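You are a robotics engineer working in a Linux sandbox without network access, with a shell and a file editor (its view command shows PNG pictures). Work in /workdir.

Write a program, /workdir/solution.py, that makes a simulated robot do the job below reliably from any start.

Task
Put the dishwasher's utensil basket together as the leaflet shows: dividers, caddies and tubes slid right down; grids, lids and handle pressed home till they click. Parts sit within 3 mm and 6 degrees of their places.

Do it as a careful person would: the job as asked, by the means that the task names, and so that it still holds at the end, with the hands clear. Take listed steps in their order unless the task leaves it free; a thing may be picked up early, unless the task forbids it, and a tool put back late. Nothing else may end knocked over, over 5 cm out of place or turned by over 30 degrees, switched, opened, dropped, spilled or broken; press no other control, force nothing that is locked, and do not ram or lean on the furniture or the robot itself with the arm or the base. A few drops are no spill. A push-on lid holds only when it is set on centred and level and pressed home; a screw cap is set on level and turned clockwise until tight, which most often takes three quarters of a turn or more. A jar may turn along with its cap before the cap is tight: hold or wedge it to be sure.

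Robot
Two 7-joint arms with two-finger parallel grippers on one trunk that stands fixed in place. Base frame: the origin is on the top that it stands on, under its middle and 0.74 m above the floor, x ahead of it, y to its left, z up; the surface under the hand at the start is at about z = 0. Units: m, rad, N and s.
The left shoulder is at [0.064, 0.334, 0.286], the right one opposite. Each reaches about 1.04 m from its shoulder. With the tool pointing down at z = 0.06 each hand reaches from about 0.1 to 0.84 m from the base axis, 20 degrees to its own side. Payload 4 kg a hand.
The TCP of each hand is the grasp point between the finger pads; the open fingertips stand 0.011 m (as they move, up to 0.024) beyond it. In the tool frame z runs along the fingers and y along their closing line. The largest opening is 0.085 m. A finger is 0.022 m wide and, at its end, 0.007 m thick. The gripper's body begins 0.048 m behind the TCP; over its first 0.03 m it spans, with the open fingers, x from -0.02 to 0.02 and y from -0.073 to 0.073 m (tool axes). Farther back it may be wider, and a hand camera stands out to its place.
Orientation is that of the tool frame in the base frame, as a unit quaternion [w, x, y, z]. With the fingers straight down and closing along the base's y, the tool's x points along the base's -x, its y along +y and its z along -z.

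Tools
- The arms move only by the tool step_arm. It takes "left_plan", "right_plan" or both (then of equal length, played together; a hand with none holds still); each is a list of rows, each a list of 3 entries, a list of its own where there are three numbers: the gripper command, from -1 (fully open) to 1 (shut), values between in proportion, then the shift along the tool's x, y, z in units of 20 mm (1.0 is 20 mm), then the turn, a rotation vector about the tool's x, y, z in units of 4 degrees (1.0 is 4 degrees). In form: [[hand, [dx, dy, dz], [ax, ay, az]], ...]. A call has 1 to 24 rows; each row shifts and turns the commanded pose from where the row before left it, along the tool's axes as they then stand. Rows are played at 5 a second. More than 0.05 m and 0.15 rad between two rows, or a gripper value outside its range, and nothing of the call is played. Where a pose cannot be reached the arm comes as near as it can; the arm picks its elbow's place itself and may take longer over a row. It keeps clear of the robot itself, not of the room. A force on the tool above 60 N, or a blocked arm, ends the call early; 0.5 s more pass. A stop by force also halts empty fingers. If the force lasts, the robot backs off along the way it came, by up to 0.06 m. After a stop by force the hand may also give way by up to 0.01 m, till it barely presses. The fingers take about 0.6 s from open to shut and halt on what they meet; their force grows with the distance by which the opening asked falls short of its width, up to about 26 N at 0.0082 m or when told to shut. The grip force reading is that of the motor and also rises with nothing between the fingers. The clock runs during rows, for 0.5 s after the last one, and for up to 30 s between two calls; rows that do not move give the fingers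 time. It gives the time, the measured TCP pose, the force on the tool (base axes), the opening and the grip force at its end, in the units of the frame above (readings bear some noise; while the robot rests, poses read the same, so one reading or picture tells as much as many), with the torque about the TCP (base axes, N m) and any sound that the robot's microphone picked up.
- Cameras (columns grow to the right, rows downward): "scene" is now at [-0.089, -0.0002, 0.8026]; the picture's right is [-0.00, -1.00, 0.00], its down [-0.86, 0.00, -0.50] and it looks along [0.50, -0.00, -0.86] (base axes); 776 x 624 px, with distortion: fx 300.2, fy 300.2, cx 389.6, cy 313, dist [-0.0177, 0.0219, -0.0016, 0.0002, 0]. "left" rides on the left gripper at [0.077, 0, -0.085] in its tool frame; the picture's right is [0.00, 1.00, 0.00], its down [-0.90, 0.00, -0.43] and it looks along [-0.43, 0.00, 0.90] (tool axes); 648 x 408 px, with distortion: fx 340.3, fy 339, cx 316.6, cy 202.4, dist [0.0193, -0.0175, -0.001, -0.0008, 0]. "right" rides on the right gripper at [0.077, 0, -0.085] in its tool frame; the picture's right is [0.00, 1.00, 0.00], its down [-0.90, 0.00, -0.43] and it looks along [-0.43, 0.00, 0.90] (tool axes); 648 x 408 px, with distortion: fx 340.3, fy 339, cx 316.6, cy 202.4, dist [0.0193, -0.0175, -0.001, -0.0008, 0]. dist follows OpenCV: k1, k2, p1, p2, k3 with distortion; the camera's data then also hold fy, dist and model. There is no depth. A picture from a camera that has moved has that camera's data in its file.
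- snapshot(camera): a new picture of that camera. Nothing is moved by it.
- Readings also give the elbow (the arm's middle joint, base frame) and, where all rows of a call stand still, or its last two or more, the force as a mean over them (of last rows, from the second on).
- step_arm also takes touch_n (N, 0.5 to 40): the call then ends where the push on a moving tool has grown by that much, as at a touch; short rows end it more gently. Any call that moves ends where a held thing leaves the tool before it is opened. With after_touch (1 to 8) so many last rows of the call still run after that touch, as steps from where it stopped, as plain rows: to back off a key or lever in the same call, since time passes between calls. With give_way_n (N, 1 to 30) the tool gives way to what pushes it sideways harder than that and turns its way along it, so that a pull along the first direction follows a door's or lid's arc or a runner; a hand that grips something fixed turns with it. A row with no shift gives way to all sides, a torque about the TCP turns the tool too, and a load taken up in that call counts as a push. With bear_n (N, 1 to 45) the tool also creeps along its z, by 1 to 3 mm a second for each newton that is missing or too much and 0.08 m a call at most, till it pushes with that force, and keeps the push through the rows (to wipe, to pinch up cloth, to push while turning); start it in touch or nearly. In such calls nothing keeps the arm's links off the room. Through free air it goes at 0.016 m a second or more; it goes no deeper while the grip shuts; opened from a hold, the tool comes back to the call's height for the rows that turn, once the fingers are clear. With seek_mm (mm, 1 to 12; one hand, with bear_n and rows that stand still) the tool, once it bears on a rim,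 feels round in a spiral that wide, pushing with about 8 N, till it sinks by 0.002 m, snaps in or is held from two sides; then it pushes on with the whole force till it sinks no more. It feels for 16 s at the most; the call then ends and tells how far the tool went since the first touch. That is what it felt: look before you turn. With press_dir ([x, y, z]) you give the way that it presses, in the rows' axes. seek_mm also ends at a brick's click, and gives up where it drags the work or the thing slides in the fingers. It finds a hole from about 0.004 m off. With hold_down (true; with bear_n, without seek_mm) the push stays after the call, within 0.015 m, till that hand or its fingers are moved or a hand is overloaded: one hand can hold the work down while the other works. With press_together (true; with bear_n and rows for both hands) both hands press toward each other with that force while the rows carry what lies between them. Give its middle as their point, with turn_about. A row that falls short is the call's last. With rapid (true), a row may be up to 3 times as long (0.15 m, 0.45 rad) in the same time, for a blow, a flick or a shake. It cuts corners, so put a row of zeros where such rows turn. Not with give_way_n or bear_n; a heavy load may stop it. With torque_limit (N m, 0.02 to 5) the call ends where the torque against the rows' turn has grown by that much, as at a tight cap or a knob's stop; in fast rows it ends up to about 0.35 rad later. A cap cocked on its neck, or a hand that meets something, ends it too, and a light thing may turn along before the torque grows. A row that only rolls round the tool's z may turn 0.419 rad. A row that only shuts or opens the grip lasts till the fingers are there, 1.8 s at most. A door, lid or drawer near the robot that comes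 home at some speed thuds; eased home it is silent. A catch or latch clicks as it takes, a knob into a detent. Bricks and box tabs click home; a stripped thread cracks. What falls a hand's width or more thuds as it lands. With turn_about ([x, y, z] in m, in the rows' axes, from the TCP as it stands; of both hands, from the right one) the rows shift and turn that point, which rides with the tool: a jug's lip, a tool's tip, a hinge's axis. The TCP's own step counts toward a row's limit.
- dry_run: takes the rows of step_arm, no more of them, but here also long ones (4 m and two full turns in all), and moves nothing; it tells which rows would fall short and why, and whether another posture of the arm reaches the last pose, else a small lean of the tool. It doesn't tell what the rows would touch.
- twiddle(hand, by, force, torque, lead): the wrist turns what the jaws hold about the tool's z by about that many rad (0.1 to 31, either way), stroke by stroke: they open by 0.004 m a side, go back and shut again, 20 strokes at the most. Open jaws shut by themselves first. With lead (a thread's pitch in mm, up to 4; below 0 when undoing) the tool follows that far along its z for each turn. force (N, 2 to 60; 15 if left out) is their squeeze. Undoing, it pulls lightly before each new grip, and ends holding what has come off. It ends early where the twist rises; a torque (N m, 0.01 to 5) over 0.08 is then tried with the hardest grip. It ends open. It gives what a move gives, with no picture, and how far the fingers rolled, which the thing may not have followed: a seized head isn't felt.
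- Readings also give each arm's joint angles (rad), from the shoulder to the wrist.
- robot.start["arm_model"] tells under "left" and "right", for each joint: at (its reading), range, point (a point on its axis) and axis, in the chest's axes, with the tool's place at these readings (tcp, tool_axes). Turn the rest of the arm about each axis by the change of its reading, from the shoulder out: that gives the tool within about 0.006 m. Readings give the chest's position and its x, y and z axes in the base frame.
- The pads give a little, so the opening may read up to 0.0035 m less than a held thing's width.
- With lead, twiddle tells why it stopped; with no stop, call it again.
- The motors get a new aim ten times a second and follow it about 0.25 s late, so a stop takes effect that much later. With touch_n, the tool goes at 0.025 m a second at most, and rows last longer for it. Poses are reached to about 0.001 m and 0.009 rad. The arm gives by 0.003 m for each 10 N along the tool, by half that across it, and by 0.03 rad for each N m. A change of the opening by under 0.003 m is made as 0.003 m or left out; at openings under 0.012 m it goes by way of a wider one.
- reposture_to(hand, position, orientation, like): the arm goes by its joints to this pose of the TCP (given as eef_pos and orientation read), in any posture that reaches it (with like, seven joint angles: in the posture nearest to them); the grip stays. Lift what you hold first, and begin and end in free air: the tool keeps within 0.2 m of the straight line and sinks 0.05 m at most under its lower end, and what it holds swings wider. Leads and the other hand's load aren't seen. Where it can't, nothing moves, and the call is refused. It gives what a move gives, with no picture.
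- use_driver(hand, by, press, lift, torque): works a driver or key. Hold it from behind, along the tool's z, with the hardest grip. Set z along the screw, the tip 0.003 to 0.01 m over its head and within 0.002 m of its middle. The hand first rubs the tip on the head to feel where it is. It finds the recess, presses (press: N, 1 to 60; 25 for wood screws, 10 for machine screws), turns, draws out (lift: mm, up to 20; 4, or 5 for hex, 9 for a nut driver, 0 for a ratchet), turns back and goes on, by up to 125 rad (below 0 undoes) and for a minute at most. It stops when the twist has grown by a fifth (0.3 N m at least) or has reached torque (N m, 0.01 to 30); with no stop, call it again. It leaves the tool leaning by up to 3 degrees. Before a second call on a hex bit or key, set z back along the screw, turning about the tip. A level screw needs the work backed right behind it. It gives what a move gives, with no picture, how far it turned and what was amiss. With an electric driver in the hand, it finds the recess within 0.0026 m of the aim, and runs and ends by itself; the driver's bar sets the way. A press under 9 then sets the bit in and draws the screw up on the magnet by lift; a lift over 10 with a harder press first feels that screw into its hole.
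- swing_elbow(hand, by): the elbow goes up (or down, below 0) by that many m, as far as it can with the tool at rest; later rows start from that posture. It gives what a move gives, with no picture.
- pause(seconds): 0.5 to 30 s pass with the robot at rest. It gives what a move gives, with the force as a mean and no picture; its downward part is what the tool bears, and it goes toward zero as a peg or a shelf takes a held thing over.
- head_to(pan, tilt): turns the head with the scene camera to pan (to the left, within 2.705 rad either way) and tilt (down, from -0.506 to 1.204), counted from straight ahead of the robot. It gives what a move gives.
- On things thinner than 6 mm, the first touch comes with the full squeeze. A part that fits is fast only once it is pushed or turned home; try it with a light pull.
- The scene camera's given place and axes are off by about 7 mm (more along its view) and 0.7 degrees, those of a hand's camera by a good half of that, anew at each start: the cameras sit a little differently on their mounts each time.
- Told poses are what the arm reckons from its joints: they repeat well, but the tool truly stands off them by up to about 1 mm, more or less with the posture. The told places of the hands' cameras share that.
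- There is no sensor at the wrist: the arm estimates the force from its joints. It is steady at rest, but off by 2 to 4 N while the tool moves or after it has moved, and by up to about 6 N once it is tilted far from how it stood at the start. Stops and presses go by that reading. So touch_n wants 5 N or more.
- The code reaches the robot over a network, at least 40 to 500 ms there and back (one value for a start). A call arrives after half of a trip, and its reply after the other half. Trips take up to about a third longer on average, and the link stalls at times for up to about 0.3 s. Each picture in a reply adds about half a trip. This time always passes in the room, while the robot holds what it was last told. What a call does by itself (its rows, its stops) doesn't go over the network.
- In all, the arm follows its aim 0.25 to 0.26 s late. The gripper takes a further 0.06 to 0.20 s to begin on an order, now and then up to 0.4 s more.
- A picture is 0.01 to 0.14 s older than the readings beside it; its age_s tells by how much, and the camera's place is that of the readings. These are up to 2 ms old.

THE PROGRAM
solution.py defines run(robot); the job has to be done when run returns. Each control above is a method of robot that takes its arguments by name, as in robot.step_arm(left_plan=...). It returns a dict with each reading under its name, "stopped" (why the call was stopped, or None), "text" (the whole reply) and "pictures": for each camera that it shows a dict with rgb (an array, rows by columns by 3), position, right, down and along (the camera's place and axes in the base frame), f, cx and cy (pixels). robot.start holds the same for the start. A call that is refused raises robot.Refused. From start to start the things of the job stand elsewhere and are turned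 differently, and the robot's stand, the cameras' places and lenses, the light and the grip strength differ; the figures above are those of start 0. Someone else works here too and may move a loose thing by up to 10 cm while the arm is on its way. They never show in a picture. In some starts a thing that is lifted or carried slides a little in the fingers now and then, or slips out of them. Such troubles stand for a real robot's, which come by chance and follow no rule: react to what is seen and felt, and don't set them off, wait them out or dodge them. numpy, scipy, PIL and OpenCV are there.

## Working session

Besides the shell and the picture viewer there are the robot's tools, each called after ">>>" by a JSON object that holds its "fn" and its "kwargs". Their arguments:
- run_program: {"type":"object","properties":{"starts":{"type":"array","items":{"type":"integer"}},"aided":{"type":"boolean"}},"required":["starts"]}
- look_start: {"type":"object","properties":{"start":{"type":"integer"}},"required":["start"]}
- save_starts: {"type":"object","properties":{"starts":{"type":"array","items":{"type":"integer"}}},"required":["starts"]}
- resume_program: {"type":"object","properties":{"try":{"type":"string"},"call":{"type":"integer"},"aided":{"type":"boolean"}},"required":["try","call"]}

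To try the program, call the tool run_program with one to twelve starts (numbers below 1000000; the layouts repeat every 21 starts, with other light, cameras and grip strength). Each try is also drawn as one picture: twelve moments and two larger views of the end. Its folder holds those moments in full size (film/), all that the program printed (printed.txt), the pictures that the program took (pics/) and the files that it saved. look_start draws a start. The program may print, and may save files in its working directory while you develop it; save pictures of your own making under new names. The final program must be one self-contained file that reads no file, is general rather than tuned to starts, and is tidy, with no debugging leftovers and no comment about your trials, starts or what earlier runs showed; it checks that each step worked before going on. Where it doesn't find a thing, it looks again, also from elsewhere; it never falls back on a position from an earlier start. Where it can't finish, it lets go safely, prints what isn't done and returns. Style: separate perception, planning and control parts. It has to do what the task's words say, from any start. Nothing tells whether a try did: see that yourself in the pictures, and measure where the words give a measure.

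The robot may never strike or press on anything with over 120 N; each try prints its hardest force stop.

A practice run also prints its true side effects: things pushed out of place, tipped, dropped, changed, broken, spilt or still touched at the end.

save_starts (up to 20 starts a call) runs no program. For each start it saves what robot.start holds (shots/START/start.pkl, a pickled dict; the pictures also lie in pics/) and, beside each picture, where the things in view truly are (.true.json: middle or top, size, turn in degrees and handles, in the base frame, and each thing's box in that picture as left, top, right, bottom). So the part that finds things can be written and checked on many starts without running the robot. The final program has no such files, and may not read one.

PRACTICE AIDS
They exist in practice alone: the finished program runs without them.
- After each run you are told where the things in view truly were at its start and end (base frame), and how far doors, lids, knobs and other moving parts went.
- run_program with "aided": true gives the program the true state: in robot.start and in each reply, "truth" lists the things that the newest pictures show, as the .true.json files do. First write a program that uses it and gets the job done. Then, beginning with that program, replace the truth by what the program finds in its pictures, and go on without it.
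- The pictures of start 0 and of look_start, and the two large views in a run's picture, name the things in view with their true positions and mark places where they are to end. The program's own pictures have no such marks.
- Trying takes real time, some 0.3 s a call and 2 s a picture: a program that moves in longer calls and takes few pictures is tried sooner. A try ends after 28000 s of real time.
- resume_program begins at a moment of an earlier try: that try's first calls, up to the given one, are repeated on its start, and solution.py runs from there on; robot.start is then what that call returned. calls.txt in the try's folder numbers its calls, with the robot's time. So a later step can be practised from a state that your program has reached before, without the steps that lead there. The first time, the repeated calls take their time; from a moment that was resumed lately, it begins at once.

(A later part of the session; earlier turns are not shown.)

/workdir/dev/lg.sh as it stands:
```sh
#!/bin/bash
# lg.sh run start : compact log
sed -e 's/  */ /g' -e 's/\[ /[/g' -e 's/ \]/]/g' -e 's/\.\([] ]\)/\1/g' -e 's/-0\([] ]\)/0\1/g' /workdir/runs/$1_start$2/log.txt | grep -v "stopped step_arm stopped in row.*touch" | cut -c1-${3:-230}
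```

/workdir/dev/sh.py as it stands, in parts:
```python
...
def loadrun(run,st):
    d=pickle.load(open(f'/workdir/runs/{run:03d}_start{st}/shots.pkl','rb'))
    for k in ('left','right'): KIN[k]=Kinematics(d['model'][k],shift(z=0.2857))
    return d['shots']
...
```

>>> {"fn": "run_program", "kwargs": {"starts": [115,122,123,124,126,127], "aided": true}}

```text
start 115: the program ran to its end; ended at 2197 s after 889 calls; force stops 0; side effects: none; picture: runs/043_start115/film.png
truly, at the start (base frame, m): utensil basket middle [0.457, 0.091, 0.05], turned 93.0 degrees; basket divider middle [0.392, 0.521, 0.052], turned -94.0 degrees; side caddy middle [0.259, 0.528, 0.039], turned 152.0 degrees; chopstick tube middle [0.456, -0.14, 0.044], turned -180.0 degrees; basket divider middle [0.387, 0.446, 0.052], turned -94.0 degrees; side caddy middle [0.27, 0.377, 0.039], turned -47.0 degrees; chopstick tube middle [0.456, -0.22, 0.044], turned -180.0 degrees; caddy lid middle [0.36, -0.18, 0.017], turned -90.0 degrees; fork grid middle [0.081, -0.12, 0.013], turned 11.0 degrees; spoon grid middle [0.245, -0.18, 0.017], turned -90.0 degrees; caddy lid middle [0.36, -0.258, 0.017], turned -90.0 degrees; fork grid middle [0.245, -0.258, 0.017], turned -90.0 degrees; spoon grid middle [0.37, -0.102, 0.017], turned -90.0 degrees; basket handle middle [0.382, 0.37, 0.082], turned -94.0 degrees; utensil basket leaflet middle [0.627, 0.167, 0.133], turned -90.0 degrees; grid tray middle [0.34, -0.18, 0.006], turned -90.0 degrees
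truly, at the end (base frame, m): utensil basket middle [0.434, 0.112, 0.05], turned 91.0 degrees; basket divider middle [0.431, 0.06, 0.052], turned 91.0 degrees; side caddy middle [0.428, 0.243, 0.035], turned 91.0 degrees; chopstick tube middle [0.494, 0.062, 0.04], turned 1.0 degrees; basket divider middle [0.43, 0.164, 0.052], turned -89.0 degrees; side caddy middle [0.434, -0.019, 0.035], turned -89.0 degrees; chopstick tube middle [0.491, 0.165, 0.04], turned 1.0 degrees; caddy lid middle [0.434, -0.022, 0.075], turned -89.0 degrees; fork grid middle [0.429, 0.19, 0.105], turned -89.0 degrees; spoon grid middle [0.431, 0.086, 0.105], turned 91.0 degrees; caddy lid middle [0.428, 0.246, 0.075], turned 91.0 degrees; fork grid middle [0.432, 0.034, 0.105], turned 91.0 degrees; spoon grid middle [0.43, 0.138, 0.105], turned -89.0 degrees; basket handle middle [0.431, 0.112, 0.082], turned -89.0 degrees; checked napkin middle [0.13, -0.519, 0.017], its own corners [[0.077, -0.516, 0.025], [0.139, -0.607, 0.003], [0.106, -0.561, 0.032], [0.07, -0.408, 0.003]], 19% lying open; divider tray middle [0.327, 0.451, 0.012], turned -94.0 degrees
The basket is put together.

start 122: the program ran to its end; ended at 2301 s after 1014 calls; force stops 0; side effects: none; picture: runs/043_start122/film.png
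truly, at the start (base frame, m): utensil basket middle [0.433, 0.177, 0.05], turned -75.0 degrees; basket divider middle [0.404, 0.518, 0.052], turned -91.0 degrees; side caddy middle [0.29, 0.512, 0.039], turned 118.0 degrees; chopstick tube middle [0.457, -0.158, 0.044], turned 179.0 degrees; basket divider middle [0.404, 0.443, 0.052], turned -91.0 degrees; side caddy middle [0.222, 0.371, 0.039], turned 83.0 degrees; chopstick tube middle [0.456, -0.238, 0.044], turned 179.0 degrees; caddy lid middle [0.361, -0.197, 0.017], turned -91.0 degrees; fork grid middle [0.247, -0.117, 0.017], turned -91.0 degrees; spoon grid middle [0.246, -0.194, 0.017], turned -91.0 degrees; caddy lid middle [0.36, -0.275, 0.017], turned -91.0 degrees; fork grid middle [0.245, -0.272, 0.017], turned -91.0 degrees; spoon grid middle [0.372, -0.119, 0.017], turned -91.0 degrees; basket handle middle [0.403, 0.367, 0.082], turned -91.0 degrees; grid tray middle [0.341, -0.196, 0.006], turned -91.0 degrees; utensil basket leaflet middle [0.631, 0.136, 0.133], turned -89.0 degrees
truly, at the end (base frame, m): utensil basket middle [0.404, 0.134, 0.05], turned -69.0 degrees; basket divider middle [0.388, 0.184, 0.052], turned 111.0 degrees; side caddy middle [0.454, 0.013, 0.035], turned -69.0 degrees; chopstick tube middle [0.331, 0.161, 0.04], turned -158.0 degrees; basket divider middle [0.426, 0.087, 0.052], turned 111.0 degrees; side caddy middle [0.359, 0.257, 0.035], turned 112.0 degrees; chopstick tube middle [0.368, 0.064, 0.04], turned -159.0 degrees; caddy lid middle [0.455, 0.01, 0.075], turned -69.0 degrees; fork grid middle [0.435, 0.063, 0.105], turned -69.0 degrees; spoon grid middle [0.398, 0.159, 0.105], turned 111.0 degrees; caddy lid middle [0.358, 0.26, 0.075], turned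 113.0 degrees; fork grid middle [0.379, 0.208, 0.105], turned -69.0 degrees; spoon grid middle [0.416, 0.111, 0.105], turned 111.0 degrees; basket handle middle [0.407, 0.135, 0.082], turned -69.0 degrees; checked napkin middle [0.13, -0.519, 0.017], its own corners [[0.077, -0.516, 0.025], [0.139, -0.607, 0.003], [0.106, -0.561, 0.032], [0.07, -0.408, 0.003]], 19% lying open; divider tray middle [0.344, 0.442, 0.012], turned -91.0 degrees
The basket is put together.

start 123: the program ran to its end; ended at 1636 s after 789 calls; force stops 0; side effects: none; picture: runs/043_start123/film.png
truly, at the start (base frame, m): utensil basket middle [0.452, 0.128, 0.05], turned -94.0 degrees; basket divider middle [0.404, 0.521, 0.052], turned -95.0 degrees; side caddy middle [0.254, 0.514, 0.039], turned -5.0 degrees; chopstick tube middle [0.456, -0.14, 0.044], turned -180.0 degrees; basket divider middle [0.398, 0.447, 0.052], turned -95.0 degrees; side caddy middle [0.269, 0.416, 0.039], turned 139.0 degrees; chopstick tube middle [0.456, -0.22, 0.044], turned -180.0 degrees; caddy lid middle [0.36, -0.18, 0.017], turned -90.0 degrees; fork grid middle [0.245, -0.102, 0.017], turned -90.0 degrees; spoon grid middle [0.245, -0.18, 0.017], turned -90.0 degrees; caddy lid middle [0.36, -0.258, 0.017], turned -90.0 degrees; fork grid middle [0.245, -0.258, 0.017], turned -90.0 degrees; spoon grid middle [0.37, -0.102, 0.017], turned -90.0 degrees; basket handle middle [0.392, 0.371, 0.082], turned -95.0 degrees; grid tray middle [0.34, -0.18, 0.006], turned -90.0 degrees; utensil basket leaflet middle [0.623, 0.118, 0.133], turned -90.0 degrees
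truly, at the end (base frame, m): utensil basket middle [0.453, 0.129, 0.05], turned -95.0 degrees; basket divider middle [0.461, 0.181, 0.052], turned -95.0 degrees; side caddy middle [0.445, -0.001, 0.035], turned -95.0 degrees; chopstick tube middle [0.391, 0.083, 0.04], turned 175.0 degrees; basket divider middle [0.451, 0.077, 0.052], turned -95.0 degrees; side caddy middle [0.468, 0.259, 0.035], turned 85.0 degrees; chopstick tube middle [0.4, 0.186, 0.04], turned 175.0 degrees; caddy lid middle [0.445, -0.005, 0.075], turned 85.0 degrees; fork grid middle [0.449, 0.051, 0.105], turned 85.0 degrees; spoon grid middle [0.458, 0.155, 0.105], turned 85.0 degrees; caddy lid middle [0.468, 0.263, 0.075], turned -95.0 degrees; fork grid middle [0.463, 0.207, 0.105], turned 85.0 degrees; spoon grid middle [0.454, 0.103, 0.105], turned -95.0 degrees; basket handle middle [0.456, 0.129, 0.082], turned -95.0 degrees; checked napkin middle [0.13, -0.519, 0.017], its own corners [[0.077, -0.516, 0.025], [0.139, -0.607, 0.003], [0.106, -0.561, 0.032], [0.07, -0.408, 0.003]], 19% lying open; divider tray middle [0.338, 0.452, 0.012], turned -95.0 degrees
The basket is put together.

start 124: the program ran to its end; ended at 1828 s after 955 calls; force stops 0; side effects: none; picture: runs/043_start124/film.png
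truly, at the start (base frame, m): utensil basket middle [0.429, 0.133, 0.05], turned -84.0 degrees; basket divider middle [0.398, 0.521, 0.052], turned -87.0 degrees; side caddy middle [0.294, 0.5, 0.039], turned -118.0 degrees; chopstick tube middle [0.456, -0.14, 0.044], turned -180.0 degrees; basket divider middle [0.402, 0.446, 0.052], turned -87.0 degrees; side caddy middle [0.222, 0.354, 0.039], turned 88.0 degrees; chopstick tube middle [0.456, -0.22, 0.044], turned -180.0 degrees; caddy lid middle [0.36, -0.18, 0.017], turned -90.0 degrees; fork grid middle [0.245, -0.102, 0.017], turned -90.0 degrees; spoon grid middle [0.245, -0.18, 0.017], turned -90.0 degrees; caddy lid middle [0.36, -0.258, 0.017], turned -90.0 degrees; fork grid middle [0.245, -0.258, 0.017], turned -90.0 degrees; spoon grid middle [0.37, -0.102, 0.017], turned -90.0 degrees; basket handle middle [0.405, 0.37, 0.082], turned -87.0 degrees; utensil basket leaflet middle [0.628, 0.164, 0.133], turned -88.0 degrees; grid tray middle [0.34, -0.18, 0.006], turned -90.0 degrees
truly, at the end (base frame, m): utensil basket middle [0.428, 0.131, 0.05], turned -84.0 degrees; basket divider middle [0.427, 0.184, 0.052], turned -84.0 degrees; side caddy middle [0.445, 0.001, 0.035], turned -84.0 degrees; chopstick tube middle [0.366, 0.177, 0.04], turned -175.0 degrees; basket divider middle [0.437, 0.079, 0.052], turned 96.0 degrees; side caddy middle [0.419, 0.261, 0.035], turned 95.0 degrees; chopstick tube middle [0.376, 0.074, 0.04], turned -175.0 degrees; caddy lid middle [0.418, 0.265, 0.075], turned -85.0 degrees; fork grid middle [0.44, 0.054, 0.105], turned 96.0 degrees; spoon grid middle [0.435, 0.105, 0.105], turned 96.0 degrees; caddy lid middle [0.446, -0.002, 0.075], turned 96.0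 degrees; fork grid middle [0.424, 0.209, 0.105], turned -84.0 degrees; spoon grid middle [0.429, 0.157, 0.105], turned 96.0 degrees; basket handle middle [0.432, 0.131, 0.082], turned -84.0 degrees; checked napkin middle [0.13, -0.519, 0.017], its own corners [[0.077, -0.516, 0.025], [0.139, -0.607, 0.003], [0.106, -0.561, 0.032], [0.07, -0.408, 0.003]], 19% lying open; divider tray middle [0.342, 0.443, 0.012], turned -87.0 degrees
The basket is put together.

start 126: the program ran to its end; ended at 1296 s after 664 calls; force stops 0; side effects: none; picture: runs/043_start126/film.png
truly, at the start (base frame, m): utensil basket middle [0.424, 0.058, 0.05], turned -107.0 degrees; basket divider middle [0.413, 0.401, 0.052], turned -99.0 degrees; side caddy middle [0.273, 0.426, 0.039], turned -96.0 degrees; chopstick tube middle [0.456, -0.24, 0.044], turned -180.0 degrees; basket divider middle [0.401, 0.327, 0.052], turned -99.0 degrees; side caddy middle [0.285, 0.279, 0.039], turned 145.0 degrees; chopstick tube middle [0.456, -0.32, 0.044], turned -180.0 degrees; caddy lid middle [0.36, -0.28, 0.017], turned -90.0 degrees; fork grid middle [0.245, -0.202, 0.017], turned -90.0 degrees; spoon grid middle [0.245, -0.28, 0.017], turned -90.0 degrees; caddy lid middle [0.36, -0.358, 0.017], turned -90.0 degrees; fork grid middle [0.245, -0.358, 0.017], turned -90.0 degrees; spoon grid middle [0.37, -0.202, 0.017], turned -90.0 degrees; basket handle middle [0.388, 0.252, 0.082], turned -99.0 degrees; utensil basket leaflet middle [0.64, 0.035, 0.133], turned -90.0 degrees; grid tray middle [0.34, -0.28, 0.006], turned -90.0 degrees
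truly, at the end (base frame, m): utensil basket middle [0.424, 0.025, 0.05], turned -109.0 degrees; basket divider middle [0.41, -0.026, 0.052], turned -109.0 degrees; side caddy middle [0.469, 0.147, 0.035], turned 72.0 degrees; chopstick tube middle [0.164, 0.209, 0.012], turned 90.0 degrees; basket divider middle [0.444, 0.073, 0.052], turned -109.0 degrees; side caddy middle [0.386, -0.1, 0.035], turned -108.0 degrees; chopstick tube middle [0.352, -0.005, 0.04], turned 161.0 degrees; caddy lid middle [0.384, -0.104, 0.075], turned 72.0 degrees; fork grid middle [0.402, -0.05, 0.105], turned 71.0 degrees; spoon grid middle [0.436, 0.048, 0.105], turned 71.0 degrees; caddy lid middle [0.47, 0.151, 0.075], turned 72.0 degrees; fork grid middle [0.452, 0.098, 0.105], turned 71.0 degrees; spoon grid middle [0.419, -0.001, 0.105], turned 71.0 degrees; basket handle middle [0.389, 0.252, 0.082], turned -99.0 degrees; checked napkin middle [0.13, -0.619, 0.017], its own corners [[0.077, -0.616, 0.025], [0.139, -0.707, 0.003], [0.106, -0.661, 0.032], [0.07, -0.508, 0.003]], 19% lying open; divider tray middle [0.342, 0.338, 0.012], turned -99.0 degrees
Not done: handle

start 127: the program ran to its end; ended at 1475 s after 760 calls; force stops 0; side effects: none; picture: runs/043_start127/film.png
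truly, at the start (base frame, m): utensil basket middle [0.448, 0.058, 0.05], turned -92.0 degrees; basket divider middle [0.4, 0.475, 0.052], turned -90.0 degrees; side caddy middle [0.277, 0.484, 0.039], turned -168.0 degrees; chopstick tube middle [0.456, -0.19, 0.044], turned -180.0 degrees; basket divider middle [0.4, 0.4, 0.052], turned -90.0 degrees; side caddy middle [0.246, 0.329, 0.039], turned 176.0 degrees; chopstick tube middle [0.456, -0.27, 0.044], turned -180.0 degrees; caddy lid middle [0.36, -0.23, 0.017], turned -90.0 degrees; fork grid middle [0.245, -0.152, 0.017], turned -90.0 degrees; spoon grid middle [0.148, -0.248, 0.013], turned 175.0 degrees; caddy lid middle [0.36, -0.308, 0.017], turned -90.0 degrees; fork grid middle [0.245, -0.308, 0.017], turned -90.0 degrees; spoon grid middle [0.37, -0.152, 0.017], turned -90.0 degrees; basket handle middle [0.4, 0.324, 0.082], turned -90.0 degrees; utensil basket leaflet middle [0.626, 0.105, 0.133], turned -87.0 degrees; grid tray middle [0.34, -0.23, 0.006], turned -90.0 degrees
truly, at the end (base frame, m): utensil basket middle [0.448, 0.061, 0.05], turned -93.0 degrees; basket divider middle [0.454, 0.113, 0.052], turned 87.0 degrees; side caddy middle [0.445, -0.07, 0.035], turned -93.0 degrees; chopstick tube middle [0.388, 0.012, 0.04], turned 176.0 degrees; basket divider middle [0.449, 0.009, 0.052], turned 87.0 degrees; side caddy middle [0.458, 0.191, 0.035], turned 87.0 degrees; chopstick tube middle [0.393, 0.116, 0.04], turned 177.0 degrees; caddy lid middle [0.445, -0.074, 0.075], turned 87.0 degrees; fork grid middle [0.448, -0.017, 0.105], turned 87.0 degrees; spoon grid middle [0.453, 0.087, 0.105], turned 87.0 degrees; caddy lid middle [0.458, 0.195, 0.075], turned 87.0 degrees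; fork grid middle [0.455, 0.139, 0.105], turned 87.0 degrees; spoon grid middle [0.45, 0.035, 0.105], turned -93.0 degrees; basket handle middle [0.451, 0.061, 0.082], turned -93.0 degrees; checked napkin middle [0.13, -0.569, 0.017], its own corners [[0.077, -0.566, 0.025], [0.139, -0.657, 0.003], [0.106, -0.611, 0.032], [0.07, -0.458, 0.003]], 19% lying open; divider tray middle [0.34, 0.4, 0.012], turned -90.0 degrees
The basket is put together.
```

```bash
cd /workdir/dev; cp -r src src_v14; for s in 115 122 123 124 126 127; do echo == $s; grep -E "TROUBLE|GIVEN|tip out|drag|Traceback|slide" ../runs/043_start$s/log.txt | uniq | cut -c1-120 | head -14; done; ./lg.sh 043 126 220 | tail -40
```

```text
== 115
 161.8 c56 p17 slide basket left [-20.  20.   0.   0.   0.   0.]
 479.8 c170 p38 TROUBLE the spoon grid slipped out of the fingers
 775.1 c291 p61 TROUBLE the fork grid slipped out of the fingers
1208.0 c481 p99 TROUBLE the caddy slipped out of the fingers
1772.2 c729 p155 TROUBLE the tube slipped out of the fingers
== 122
 150.7 c56 p17 slide basket left [  0. -25.   0.   0.   0.   0.]
 405.5 c163 p42 TROUBLE the spoon grid isn't as it was
 793.5 c367 p81 TROUBLE the caddy slipped out of the fingers
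1311.7 c612 p128 TROUBLE the tube slipped out of the fingers
1451.0 c671 p142 TROUBLE the tube isn't as it was
1451.0 c671 p142 slide basket left [-30. -25.   0.  -0.   0.   8.]
1563.7 c720 p153 TROUBLE the tube isn't as it was
1591.3 c730 p156 TROUBLE the tube isn't as it was
1742.8 c798 p170 TROUBLE the handle slipped out of the fingers
1851.5 c836 p179 TROUBLE the handle isn't where it was
1933.7 c865 p187 TROUBLE the handle isn't where it was
2022.0 c897 p195 TROUBLE the handle isn't where it was
== 123
 613.2 c283 p65 TROUBLE the fork grid slipped out of the fingers
 760.3 c356 p79 TROUBLE the caddy slipped out of the fingers
 923.8 c425 p93 TROUBLE the caddy slipped out of the fingers
1408.6 c675 p149 TROUBLE the tube slipped out of the fingers
== 124
 350.4 c152 p34 TROUBLE the spoon grid slipped out of the fingers
 712.1 c352 p71 TROUBLE the fork grid slipped out of the fingers
 851.9 c428 p87 TROUBLE the caddy slipped out of the fingers
1152.6 c576 p116 TROUBLE the caddy lid slipped out of the fingers
1353.6 c671 p135 TROUBLE the caddy lid slipped out of the fingers
1556.4 c786 p160 TROUBLE the tube slipped out of the fingers
== 126
 136.1 c56 p17 slide basket left [  0. -35.   0.   0.   0.   0.]
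 506.6 c249 p54 TROUBLE the fork grid slipped out of the fingers
 699.9 c358 p78 TROUBLE the caddy isn't as it was
 745.5 c376 p79 TROUBLE the caddy slipped out of the fingers
1277.4 c656 p137 TROUBLE the tube isn't as it was
1277.4 c656 p137 GIVEN UP there is no room to lay the tube down
== 127
 640.3 c322 p72 TROUBLE the caddy slipped out of the fingers
1030.5 c517 p114 TROUBLE the caddy lid isn't where it was
1247.4 c649 p145 TROUBLE the tube slipped out of the fingers
1111.0 c564 p119 work [0.67 0.76] held [0.2 0.5 0.1 0 0.4 0.1] host [0.3 -0.2 0 0 0 0]
1111.0 c564 p119 miss [0.1 -0.1 0.3 -0.3 -0.1 0.2]
1114.6 c565 p119 entry None [-0.6 -0.7 3.5 -0.3 -0.4 0.3]
1117.0 c566 p119 down 2.3 [-0.3 -0.4 2.7]
1125.2 c574 p119 pressed True
1130.4 c580 p121 seat 0.69 [-0.1 -0.3 -0.1 0 -0.4 0.1] truth[-1.9, 1.0, 0.1, -0.7] tilt 0
1130.4 c580 p121 == tube right from [0.48 -0.378 0.023] seat lean 51 cost 2.6
1130.4 c580 p121 route left 2
1142.8 c584 p121 route right 3
1159.5 c590 p122 see tube 0.52 [0.7 7.2 0.3 -1.2 0.8 -0.1] truth[-1.0, 8.3, -0.7, 0.4] tilt 81
1164.9 c594 p123 see tube 0.59 [1.9 0.4 0.5 -1.2 0.5 -0.2] truth[0.0, 1.5, -0.4, 2.3] tilt 81
1174.0 c598 p124 see tube 0.63 [0.1 -0.5 -0.7 -0.8 0 0.1] truth[0.2, 1.1, -0.5, 2.2] tilt 81
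1180.4 c601 p124 gripped 0.0229 [-1.3 0.8 0.8 0 0 -0.3]
1181.5 c602 p124 -> seat [0.052 -0.065 0] -90 0.0
1183.1 c603 p124 route right 3
1194.8 c607 p124 watcher [0.4 0.13 0.22]
1197.1 c611 p126 work [0.75 0.79] held [0.1 1.6 -0.8 0.4 -0.9 -1.9] host [0.9 -0.6 -0.2 0 0 -0.1]
1203.8 c616 p128 work [0.73 0.78] held [0.1 0.7 0.4 0.3 0.1 -1] host [-0.2 -0.6 0.1 0 0 0]
1203.8 c616 p128 miss [-1.4 -4.8 -1.1 0.2 -0.6 1.1]
1207.8 c621 p130 work [0.67 0.79] held [0.4 0.2 -0.4 0.2 0 -0.5] host [0.3 0.3 0 0 0 0]
1207.8 c621 p130 miss [0.2 0.2 0.1 0.3 -0.4 1]
1211.3 c622 p130 entry None [1.7 2.1 52.2 1 -0.2 0.8]
1217.4 c624 p130 down -0.2 [1.4 -0.5 3.8]
1222.7 c630 p132 seat 0.63 [-0.3 -0.4 -1.1 0 1.3 -0.4] truth[-0.3, -0.2, -0.9, -0.3] tilt 0
1222.7 c630 p132 == tube left from [0.478 -0.289 0.023] PINCH80 lean 40 cost 4.8
1241.9 c636 p133 see tube 0.67 [0.5 -1.1 -0.5 -1.5 3.9 0] truth[-0.7, 0.9, -0.6, -1.6] tilt 90
1244.5 c639 p134 see tube 0.71 [-0.1 -0.2 0.1 0.5 -0.8 0.1] truth[-0.6, 0.7, -0.7, -0.8] tilt 90
1250.6 c642 p134 gripped 0.0796 [-0.2 0.5 -0.2 0 -0.2 0.1]
1251.8 c643 p134 -> HANDOVER [0.359 0.027 0.24] 67 -1.4
1253.7 c644 p134 route left 3
1277.4 c656 p137 see tube 0.74 [-0.2 4.5 0.3 -8.7 99.6 -133.5] truth[1.0, 11.4, 4.8, -163.5] tilt 38
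1277.4 c656 p137 TROUBLE the tube isn't as it was
1277.4 c656 p137 -> LAY None None None
1277.4 c656 p137 GIVEN UP there is no room to lay the tube down
1285.7 c658 p137 short left step_arm [-0.2 0.2 119.3 0.3 -0.1 -0.2] [0.21 0.3 0 1.97 -1.07 1.18 0.43] 
1287.6 c659 p137 room -20.9 tube
1287.6 c659 p137 INJECT at rim
1287.6 c661 p137 INJECT tube [0.423 0.132 0.185]
1291.4 c662 p137 route left 2
1296.1 c664 p137 cpu 127
```

```bash
cd /workdir/dev; cat src/i_arm.py
```

```text
from h_ways import *  #DEV


# ======================================================================
# Control: one arm
# ======================================================================

TOUCH = 8.0


class Trouble(Exception):
    """A step didn't work at this place; the job looks there and tries anew."""

    def __init__(self, text, place=None):
        super().__init__(text)
        self.place = place


class Arm:
    def __init__(self, robot, readings, name):
        self.robot, self.readings, self.name = robot, readings, name
        chest = frame(readings["chest position"], np.transpose(readings["chest axes"]))
        self.kinematics = Kinematics(readings["arm_model"][name], chest)
        self.load, self.grip = None, None       # the body in the fingers, and how it is held
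        self.command, self.clicked = -1.0, False
        self.mount, self.camera = np.eye(4), np.eye(4)
        told = self.picture().told
        self.aim, self.camera = self.pose, inverse(self.pose) @ told

    def read(self, key):
        return np.array(self.readings[f"{self.name}_{key}"])

    @property
    def pose(self):
        return frame(self.read("eef_pos"), Rotation.from_quat(np.roll(self.read("orientation"), -1)).as_matrix())

    @property
    def joints(self):
        return self.read("joint angles")

    @property
    def opening(self):
        return float(self.read("opening"))

    @property
    def held(self):
        """The load's pose in the tool frame."""
        return inverse(self.grip.pose)

    def has_between_pads(self, width):
        return max(0.4 * width, width - 6 * MM) < self.opening < width + 3 * MM

    def call(self, control, **arguments):
        """Runs one of the robot's controls; tells why it stopped short, or None."""
        reply = getattr(self.robot, control)(**arguments)
        self.readings.update(reply)
        self.clicked |= any(sound in str(reply.get("heard")) for sound in ("snap", "click"))
        note_reply(self, control, arguments, reply)  #LOG
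        if reply["stopped"]:
            self.aim = self.pose
        if self.load:
            self.load.pose = self.pose @ self.held
            if self.opening < self.grip.width and not self.has_between_pads(self.grip.width):
                lost, self.load = self.load, None
                raise Slipped(lost)
        return reply["stopped"]

    def play(self, rows, **options):
        return self.call("step_arm", **{f"{self.name}_plan": rows}, **options)

    def move(self, *goals, stride=25 * MM, **options):
        """Goes straight from goal to goal; tells why it stopped short, or None."""
        poses = [self.aim]
        for goal in goals:
            start = poses[-1]
            distance, angle = gap_between(start, goal)
            count = int(max(distance, angle * 0.2) / stride - 1e-6) + 1
            poses += [blend(start, goal, (k + 1) / count) for k in range(count)]
        steps = [inverse(before) @ after for before, after in zip(poses, poses[1:])]
        rows = [[self.command, (step[:3, 3] / 0.02).tolist(), (rotation_vector(step) / (4 * DEG)).tolist()]
                for step in steps]
        for first in range(0, len(rows), 24):
            self.aim = poses[min(first + 24, len(rows))]
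            stopped = self.play(rows[first:first + 24], **options)
            if stopped:
                return stopped
        return None

    def feel(self, *goals, stride=5 * MM, touch=TOUCH):
        """Like move, but slowly and only up to a touch."""
        return self.move(*goals, stride=stride, touch_n=touch)

    def rise(self, height, **options):
        return self.move(shift(z=height) @ self.aim, **options)

    def swing(self, joints, goal):
        """Goes by the joints to the goal; tells why it stopped short, or None."""
        orientation = np.roll(Rotation.from_matrix(goal[:3, :3]).as_quat(), 1)
        start, self.aim = self.aim, goal
        try:
            return self.call("reposture_to", hand=self.name, position=goal[:3, 3].tolist(),
                             orientation=orientation.tolist(), like=joints.tolist())
        except self.robot.Refused as refusal:
            note("refused", refusal)  #LOG
            self.aim = start
            return str(refusal)

    def set_fingers(self, opening):
        command = float(np.clip(1 - 2 * opening / WIDEST, -1, 1))
        if command != self.command:
            self.command = command
            self.play([[command, [0, 0, 0], [0, 0, 0]]] * 3)

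    def press(self, limit):
        """Pushes down, from a touch, till a click or that force, and eases off again; gives the lowest pose."""
        start, depth = self.aim, 0.0
        while not self.clicked and abs(self.read("ft_force")[2]) < limit and depth < 24 * MM:
            depth += 2 * MM
            self.rise(-2 * MM, stride=1 * MM)
        lowest = self.pose
        self.move(shift(z=2 * MM) @ start, stride=4 * MM)
        return lowest

    def picture(self):
        self.call("pause", seconds=0.5)
        reply = self.robot.snapshot(camera=self.name)
        view = View(reply["pictures"][self.name], self.mount)
        view.tool = view.told @ inverse(self.camera)
        note_picture(self, reply, view)  #LOG
        return view


class Slipped(Trouble):
    def __init__(self, body):
        super().__init__(f"the {body.shape.name} slipped out of the fingers", body.middle * (1, 1, 0))
        self.body = body


# ======================================================================
# Control: getting about
# ======================================================================

class Pilot:
    def __init__(self, space):
        self.space = space

    def travel(self, arm, goal):
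        """Takes the hand up, across and down to the goal."""
        distance, angle = gap_between(arm.aim, goal)
        if not (distance < 0.05 and angle < 0.25 and self.space.goes_straight(arm, goal)):
            self.swing_to(arm, self.space.raised(arm, goal))
            self.ensure_room(arm, goal)
        for _ in range(2):
            if np.allclose(arm.aim, goal) or not arm.feel(goal, touch=10.0):
                break
        distance, angle = gap_between(arm.pose, goal)
        if distance > 5 * MM or angle > 3 * DEG:
            arm.rise(20 * MM)
            raise Trouble(f"the {arm.name} hand was held up on its way", goal[:3, 3])

    def swing_to(self, arm, goal):
        lifted = self.space.raised(arm, arm.aim, arm.joints)
        if lifted is not arm.aim:
            arm.move(lifted)
        for pieces in (1, 2, 5):
            route = self.space.route(arm, goal)
            note_route(arm, route)  #LOG
            if route is None:
                break
            legs = zip([arm.joints, *route], route)
            route = [joints for ends in legs for joints in np.linspace(*ends, pieces + 1)[1:]]
            poses = [*(arm.kinematics.forward(joints)[0] for joints in route[:-1]), goal]
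            if not any(map(arm.swing, route, poses)):
                return
        raise Trouble(f"the {arm.name} arm finds no way to its goal")

    def ensure_room(self, arm, goal, without=()):
        """Turns down a goal that has shifted since it was planned, if the arm would now meet something there."""
        obstacles = [TABLE, MAST, *self.space.thing_solids(without)]
        joints = arm.kinematics.solve(goal, arm.joints)
        note_room(self.space, arm, joints, obstacles)  #LOG
        if joints is not None and not self.space.stands_clear(arm, joints, obstacles, arm.opening, -6 * MM):
            raise Trouble(f"the {arm.name} arm has no room at its goal")

    def park(self, arm):
        if gap_between(arm.aim, park_pose(arm))[0] > 0.01:
            self.travel(arm, park_pose(arm))

    def make_way_for(self, arm):
        """Parks the other arm; if this one hems that in, this one first."""
        other = self.space.other(arm)
        try:
            self.park(other)
        except Slipped:
            raise
        except Trouble:
            self.park(arm)
            self.park(other)

    def picture(self, arm):
        """A picture from where the hand is, with the robot's own parts marked as hiding."""
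        view, other = arm.picture(), self.space.other(arm)
        view.blinds = [(view.tool, finger_boxes(arm.opening)), (other.pose, hand_boxes(other.opening))]
        view.blinds += [(solid.pose, solid.boxes) for solid in (MAST, *map(base_solid, self.space.arms))]
        view.blinds += [link for each in self.space.arms for link in each.kinematics.links(each.joints)]
        return view

    def picture_from(self, arm, pose):
        self.travel(arm, pose)
        return self.picture(arm)
```

```bash
cd /workdir/dev; ./lg.sh 043 126 200 | awk '$1>480 && $1<560' | uniq | head -24; python3 sh.py 043 126 "[55,133,135,136,137,58]" 3
```

```text
 484.4 c241 p54 route left 2
 493.6 c243 p54 watcher [0.28 0.03 0.25]
 493.6 c243 p54 route left 2
 502.6 c246 p54 INJECT at way
 502.6 c248 p54 INJECT fork grid [0.324 -0.115 0.153]
 506.6 c249 p54 TROUBLE the fork grid slipped out of the fingers
 531.1 c262 p58 follow basket 0.78 [-0.4 0.5 0.1 0 0 0] truth[-0.9, 0.8, 9.0, -0.1] tilt 0
 531.1 c262 p58 recheck caddy 0.74 [0.3 0.3 0.1 0.1 0.1 0.5]
 531.1 c262 p58 recheck tube 0.8 [-0.8 0 -0.1 0.1 0.2 0.3]
 531.1 c262 p58 recheck tube 0.73 [-0.9 -0.3 -0.2 0 0.2 -1.3]
 531.1 c262 p58 recheck caddy lid 0.78 [-0.6 -0.5 -0.5 -0.3 0.2 0.2]
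 531.1 c262 p58 recheck caddy lid 0.75 [-0.7 -1 -0.3 -0.5 0 -0.3]
 531.1 c262 p58 recheck tray 0.48 [0.2 0.5 -1 -0.6 0.1 -0.1]
 531.1 c262 p58 seated? fork grid 0.0 truth[78.1, 64.6, 91.3, -11.6] tilt 0
 531.1 c262 p58 seated? fork grid 0.0 truth[126.5, 213.7, 90.0, -10.9] tilt 0
 531.1 c262 p58 tumbled fork grid 1.08 0.95 0.88 [0.324 -0.114 0.014] 0 1 truth[-1.5, 0.8, 1.0, 0.3] tilt 0
 531.1 c262 p58 world basket(423,25,59|-108) leaflet(621,36,128|-0) caddy(273,426,39|-97) caddy(284,279,39|146) tube(454,-239,43|-180) tube(454,-320,43|178) fork grid(244,-356,18|90) tray(341,335,4|80
 531.1 c262 p58 == fork grid right from [0.324 -0.114 0.014] seat lean 0 cost 0.0
 556.9 c267 p59 see fork grid 0.74 [0.2 -0.4 -0.3 0.2 0 0] truth[-1.2, 0.3, 0.7, 0.3] tilt 0
```

View /tmp/o.png

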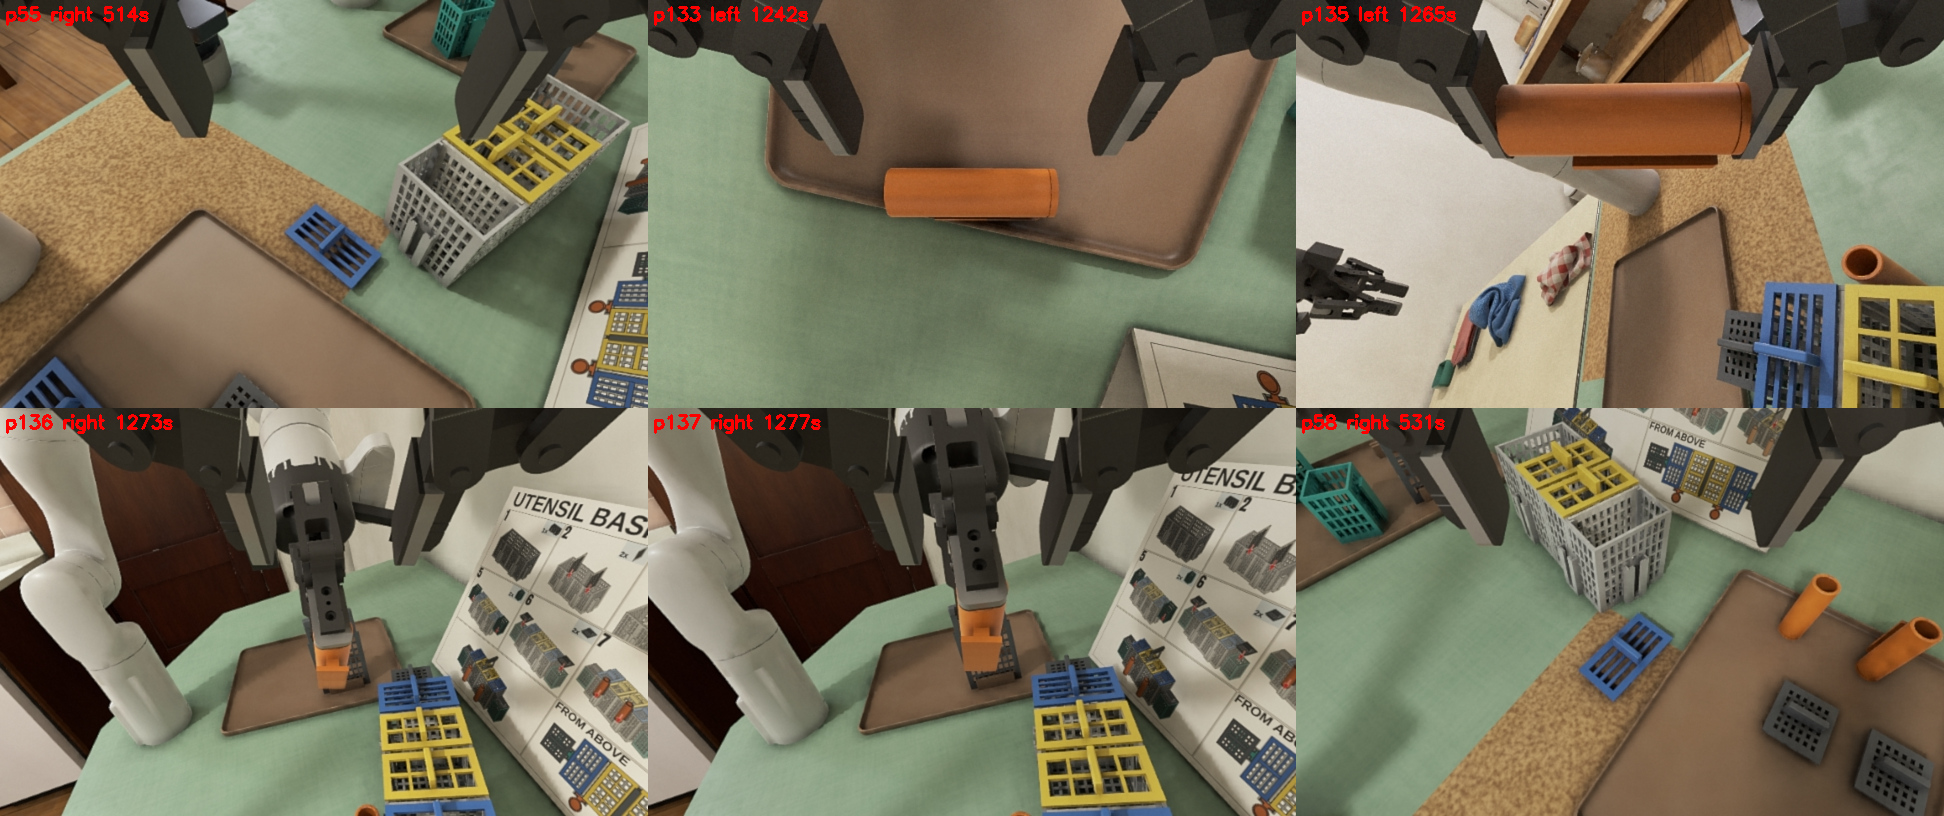

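```bash
cd /workdir/dev; ./lg.sh 043 126 200 | awk '$1>690 && $1<960' | grep -vE "route|work|miss" | uniq | head -44; python3 - <<'E'
from sh import *
sh=loadrun(43,126)
last=None
for k,s in enumerate(sh):
    t=[(np.round(t['centre'],2).tolist(),t['tilt']) for t in s['truth'] or [] if 'tube' in t['name']]
    if t and t!=last: print(k,round(s['t']),t); last=t
E
```

```text
 694.3 c354 p77 see caddy 0.55 [28.2 59.5 0.1 1 1.5 -0.8] truth[-0.8, -0.8, 0.4, 0.7] tilt 0
 699.9 c358 p78 see caddy 0.8 [27.7 59.3 0.1 -0.2 -0.1 -1.9] truth[-2.3, -0.3, 0.6, -0.4] tilt 0
 699.9 c358 p78 TROUBLE the caddy isn't as it was
 699.9 c358 p78 == caddy left from [0.312 0.339 0.04] seat lean 0 cost 0.8
 718.3 c365 p79 see caddy 0.81 [0.8 0.5 -0.1 0 -0.1 0] truth[-1.5, 0.2, 0.5, -0.4] tilt 0
 723.8 c368 p79 gripped 0.0561 [0.3 -0.4 -0.1 0.1 -0.1 -0.1]
 725.0 c369 p79 -> seat [0.135 0 0] 0 0.0
 741.5 c373 p79 INJECT at way
 741.5 c375 p79 INJECT caddy [0.457 -0.177 0.106]
 745.5 c376 p79 TROUBLE the caddy slipped out of the fingers
 782.3 c392 p83 follow basket 0.75 [-0.3 1.4 0.2 0 0 0.1] truth[-0.9, 1.9, 9.1, -0.3] tilt 0
 782.3 c392 p83 recheck tube 0.27 [18 -18.6 0.2 0.1 -0.1 6]
 782.3 c392 p83 recheck tube 0.24 [17.7 16.2 -0.1 -0.8 -0.8 7.3]
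 782.3 c392 p83 recheck caddy lid 0.69 [0.1 0.9 0.2 0.1 0 -0.2]
 782.3 c392 p83 recheck caddy lid 0.72 [-0.2 0.5 -0.1 0 0.1 0.1]
 782.3 c392 p83 recheck tray 0.35 [0 0.7 0.2 0.2 0 -0.1]
 782.3 c392 p83 seated? caddy 0.0 truth[-73.1, 84.9, -8.3, -9.4] tilt 10
 782.3 c392 p83 seated? caddy 0.0 truth[6.3, 333.3, -9.8, 170.8] tilt 10
 782.3 c392 p83 tumbled caddy 0.92 0.9 0.7 [0.458 -0.182 0.044] 11 1 truth[-1.6, 0.9, -0.2, -0.0] tilt 10
 782.3 c392 p83 tumbled tube 0.81 0.87 0.81 [0.478 -0.289 0.023] 90 1 truth[-1.0, 2.1, -0.3, -0.5] tilt 90
 782.3 c392 p83 tumbled tube 0.36 0.71 0.68 [0.48 -0.378 0.023] 82 -2 truth[-1.7, 1.1, -1.6, 6.2] tilt 81
 782.3 c392 p83 world basket(424,27,59|-108) leaflet(621,36,128|-0) caddy(273,426,39|-97) tray(341,335,4|80) tray(339,-278,5|90) caddy lid(358,-278,17|90) caddy lid(358,-357,16|-90) handle(388,253,81|
 782.3 c392 p83 == caddy right from [0.458 -0.182 0.044] seat lean 11 cost 0.0
 812.6 c397 p84 see caddy 0.77 [0.6 -0.2 0.4 -0.8 0.1 -0.1] truth[-1.0, 1.3, 0.2, -0.2] tilt 10
 818.1 c400 p84 gripped 0.0561 [-0.1 -0.1 0.4 0 0 -0.2]
 819.3 c401 p84 -> seat [0.135 0 0] 0 0.0
 834.6 c407 p84 watcher [0.29 -0.02 0.24]
 851.5 c422 p90 entry None [1 0.4 52.6 -0.1 0.1 0.1]
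 857.8 c424 p90 down 0.5 [-0.5 -0.1 3]
 863.1 c430 p92 seat 0.77 [0.5 -0.5 -0.1 0 0 0.2] truth[-1.4, 1.6, 0.0, -0.2] tilt 0
 863.1 c430 p92 == caddy left from [0.273 0.426 0.039] PINCH10 lean 0 cost 1.3
 880.5 c438 p93 see caddy 0.79 [0 0 0.2 -0.2 -0.1 0.3] truth[-0.3, -0.5, 0.6, -0.2] tilt 0
 886.4 c441 p93 gripped 0.0103 [-0.2 0.1 -1 0.2 0.3 0.1]
 887.6 c442 p93 -> STOPOVER [0.24 0.03 0] 0 0.0
 915.5 c452 p94 == caddy left from [0.236 0.03 0.036] seat lean 0 cost 0.0
 935.3 c458 p95 see caddy 0.85 [-0.7 -0.1 -0.7 -0.2 0.2 -0.2] truth[-0.3, 0.4, 0.7, -0.3] tilt 0
 940.7 c461 p95 gripped 0.0561 [0.5 0.1 0.4 0 -0.2 0]
 941.9 c462 p95 -> seat [-0.135 0 0] 180 0.0
 951.9 c466 p95 watcher [0.53 0.01 0.22]
0 1 [([0.46, -0.24, 0.04], 0), ([0.46, -0.32, 0.04], 0)]
80 764 [([0.48, -0.29, 0.02], 90), ([0.48, -0.38, 0.02], 81)]
125 1196 [([0.48, -0.29, 0.02], 90), ([0.35, -0.0, 0.18], 1)]
127 1203 [([0.48, -0.29, 0.02], 90), ([0.35, -0.0, 0.1], 1)]
129 1207 [([0.48, -0.29, 0.02], 90), ([0.35, -0.01, 0.1], 1)]
131 1222 [([0.48, -0.29, 0.02], 90), ([0.35, -0.0, 0.04], 0)]
135 1265 [([0.36, 0.0, 0.27], 38), ([0.35, -0.0, 0.04], 0)]
```

```bash
cd /workdir/dev; awk '$1>720 && $1<750' ../runs/043_start126/log.txt | cut -c1-200; sed -n 368,378p ../runs/043_start126/calls.txt | cut -c1-260; python3 sh.py 043 126 "[79,80,81,82]"
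```

```text
 723.8 c368 p79 gripped 0.0561 [ 0.3 -0.4 -0.1  0.1 -0.1 -0.1]
 725.0 c369 p79   -> seat [0.135 0.    0.   ] 0 0.0
 726.6 c370 p79   route left 2
 741.5 c373 p79 INJECT at way
 741.5 c375 p79 INJECT caddy [ 0.457 -0.177  0.106]
 745.5 c376 p79 TROUBLE the caddy slipped out of the fingers
 746.3 c377 p79   route left 2
368 723.8 s step_arm
369 725.0 s step_arm
370 726.6 s step_arm
371 728.0 s reposture_to
372 738.3 s reposture_to
373 741.5 s step_arm
374 742.9 s step_arm
375 744.5 s step_arm
376 745.5 s pause
377 746.3 s step_arm
378 750.9 s reposture_to
```

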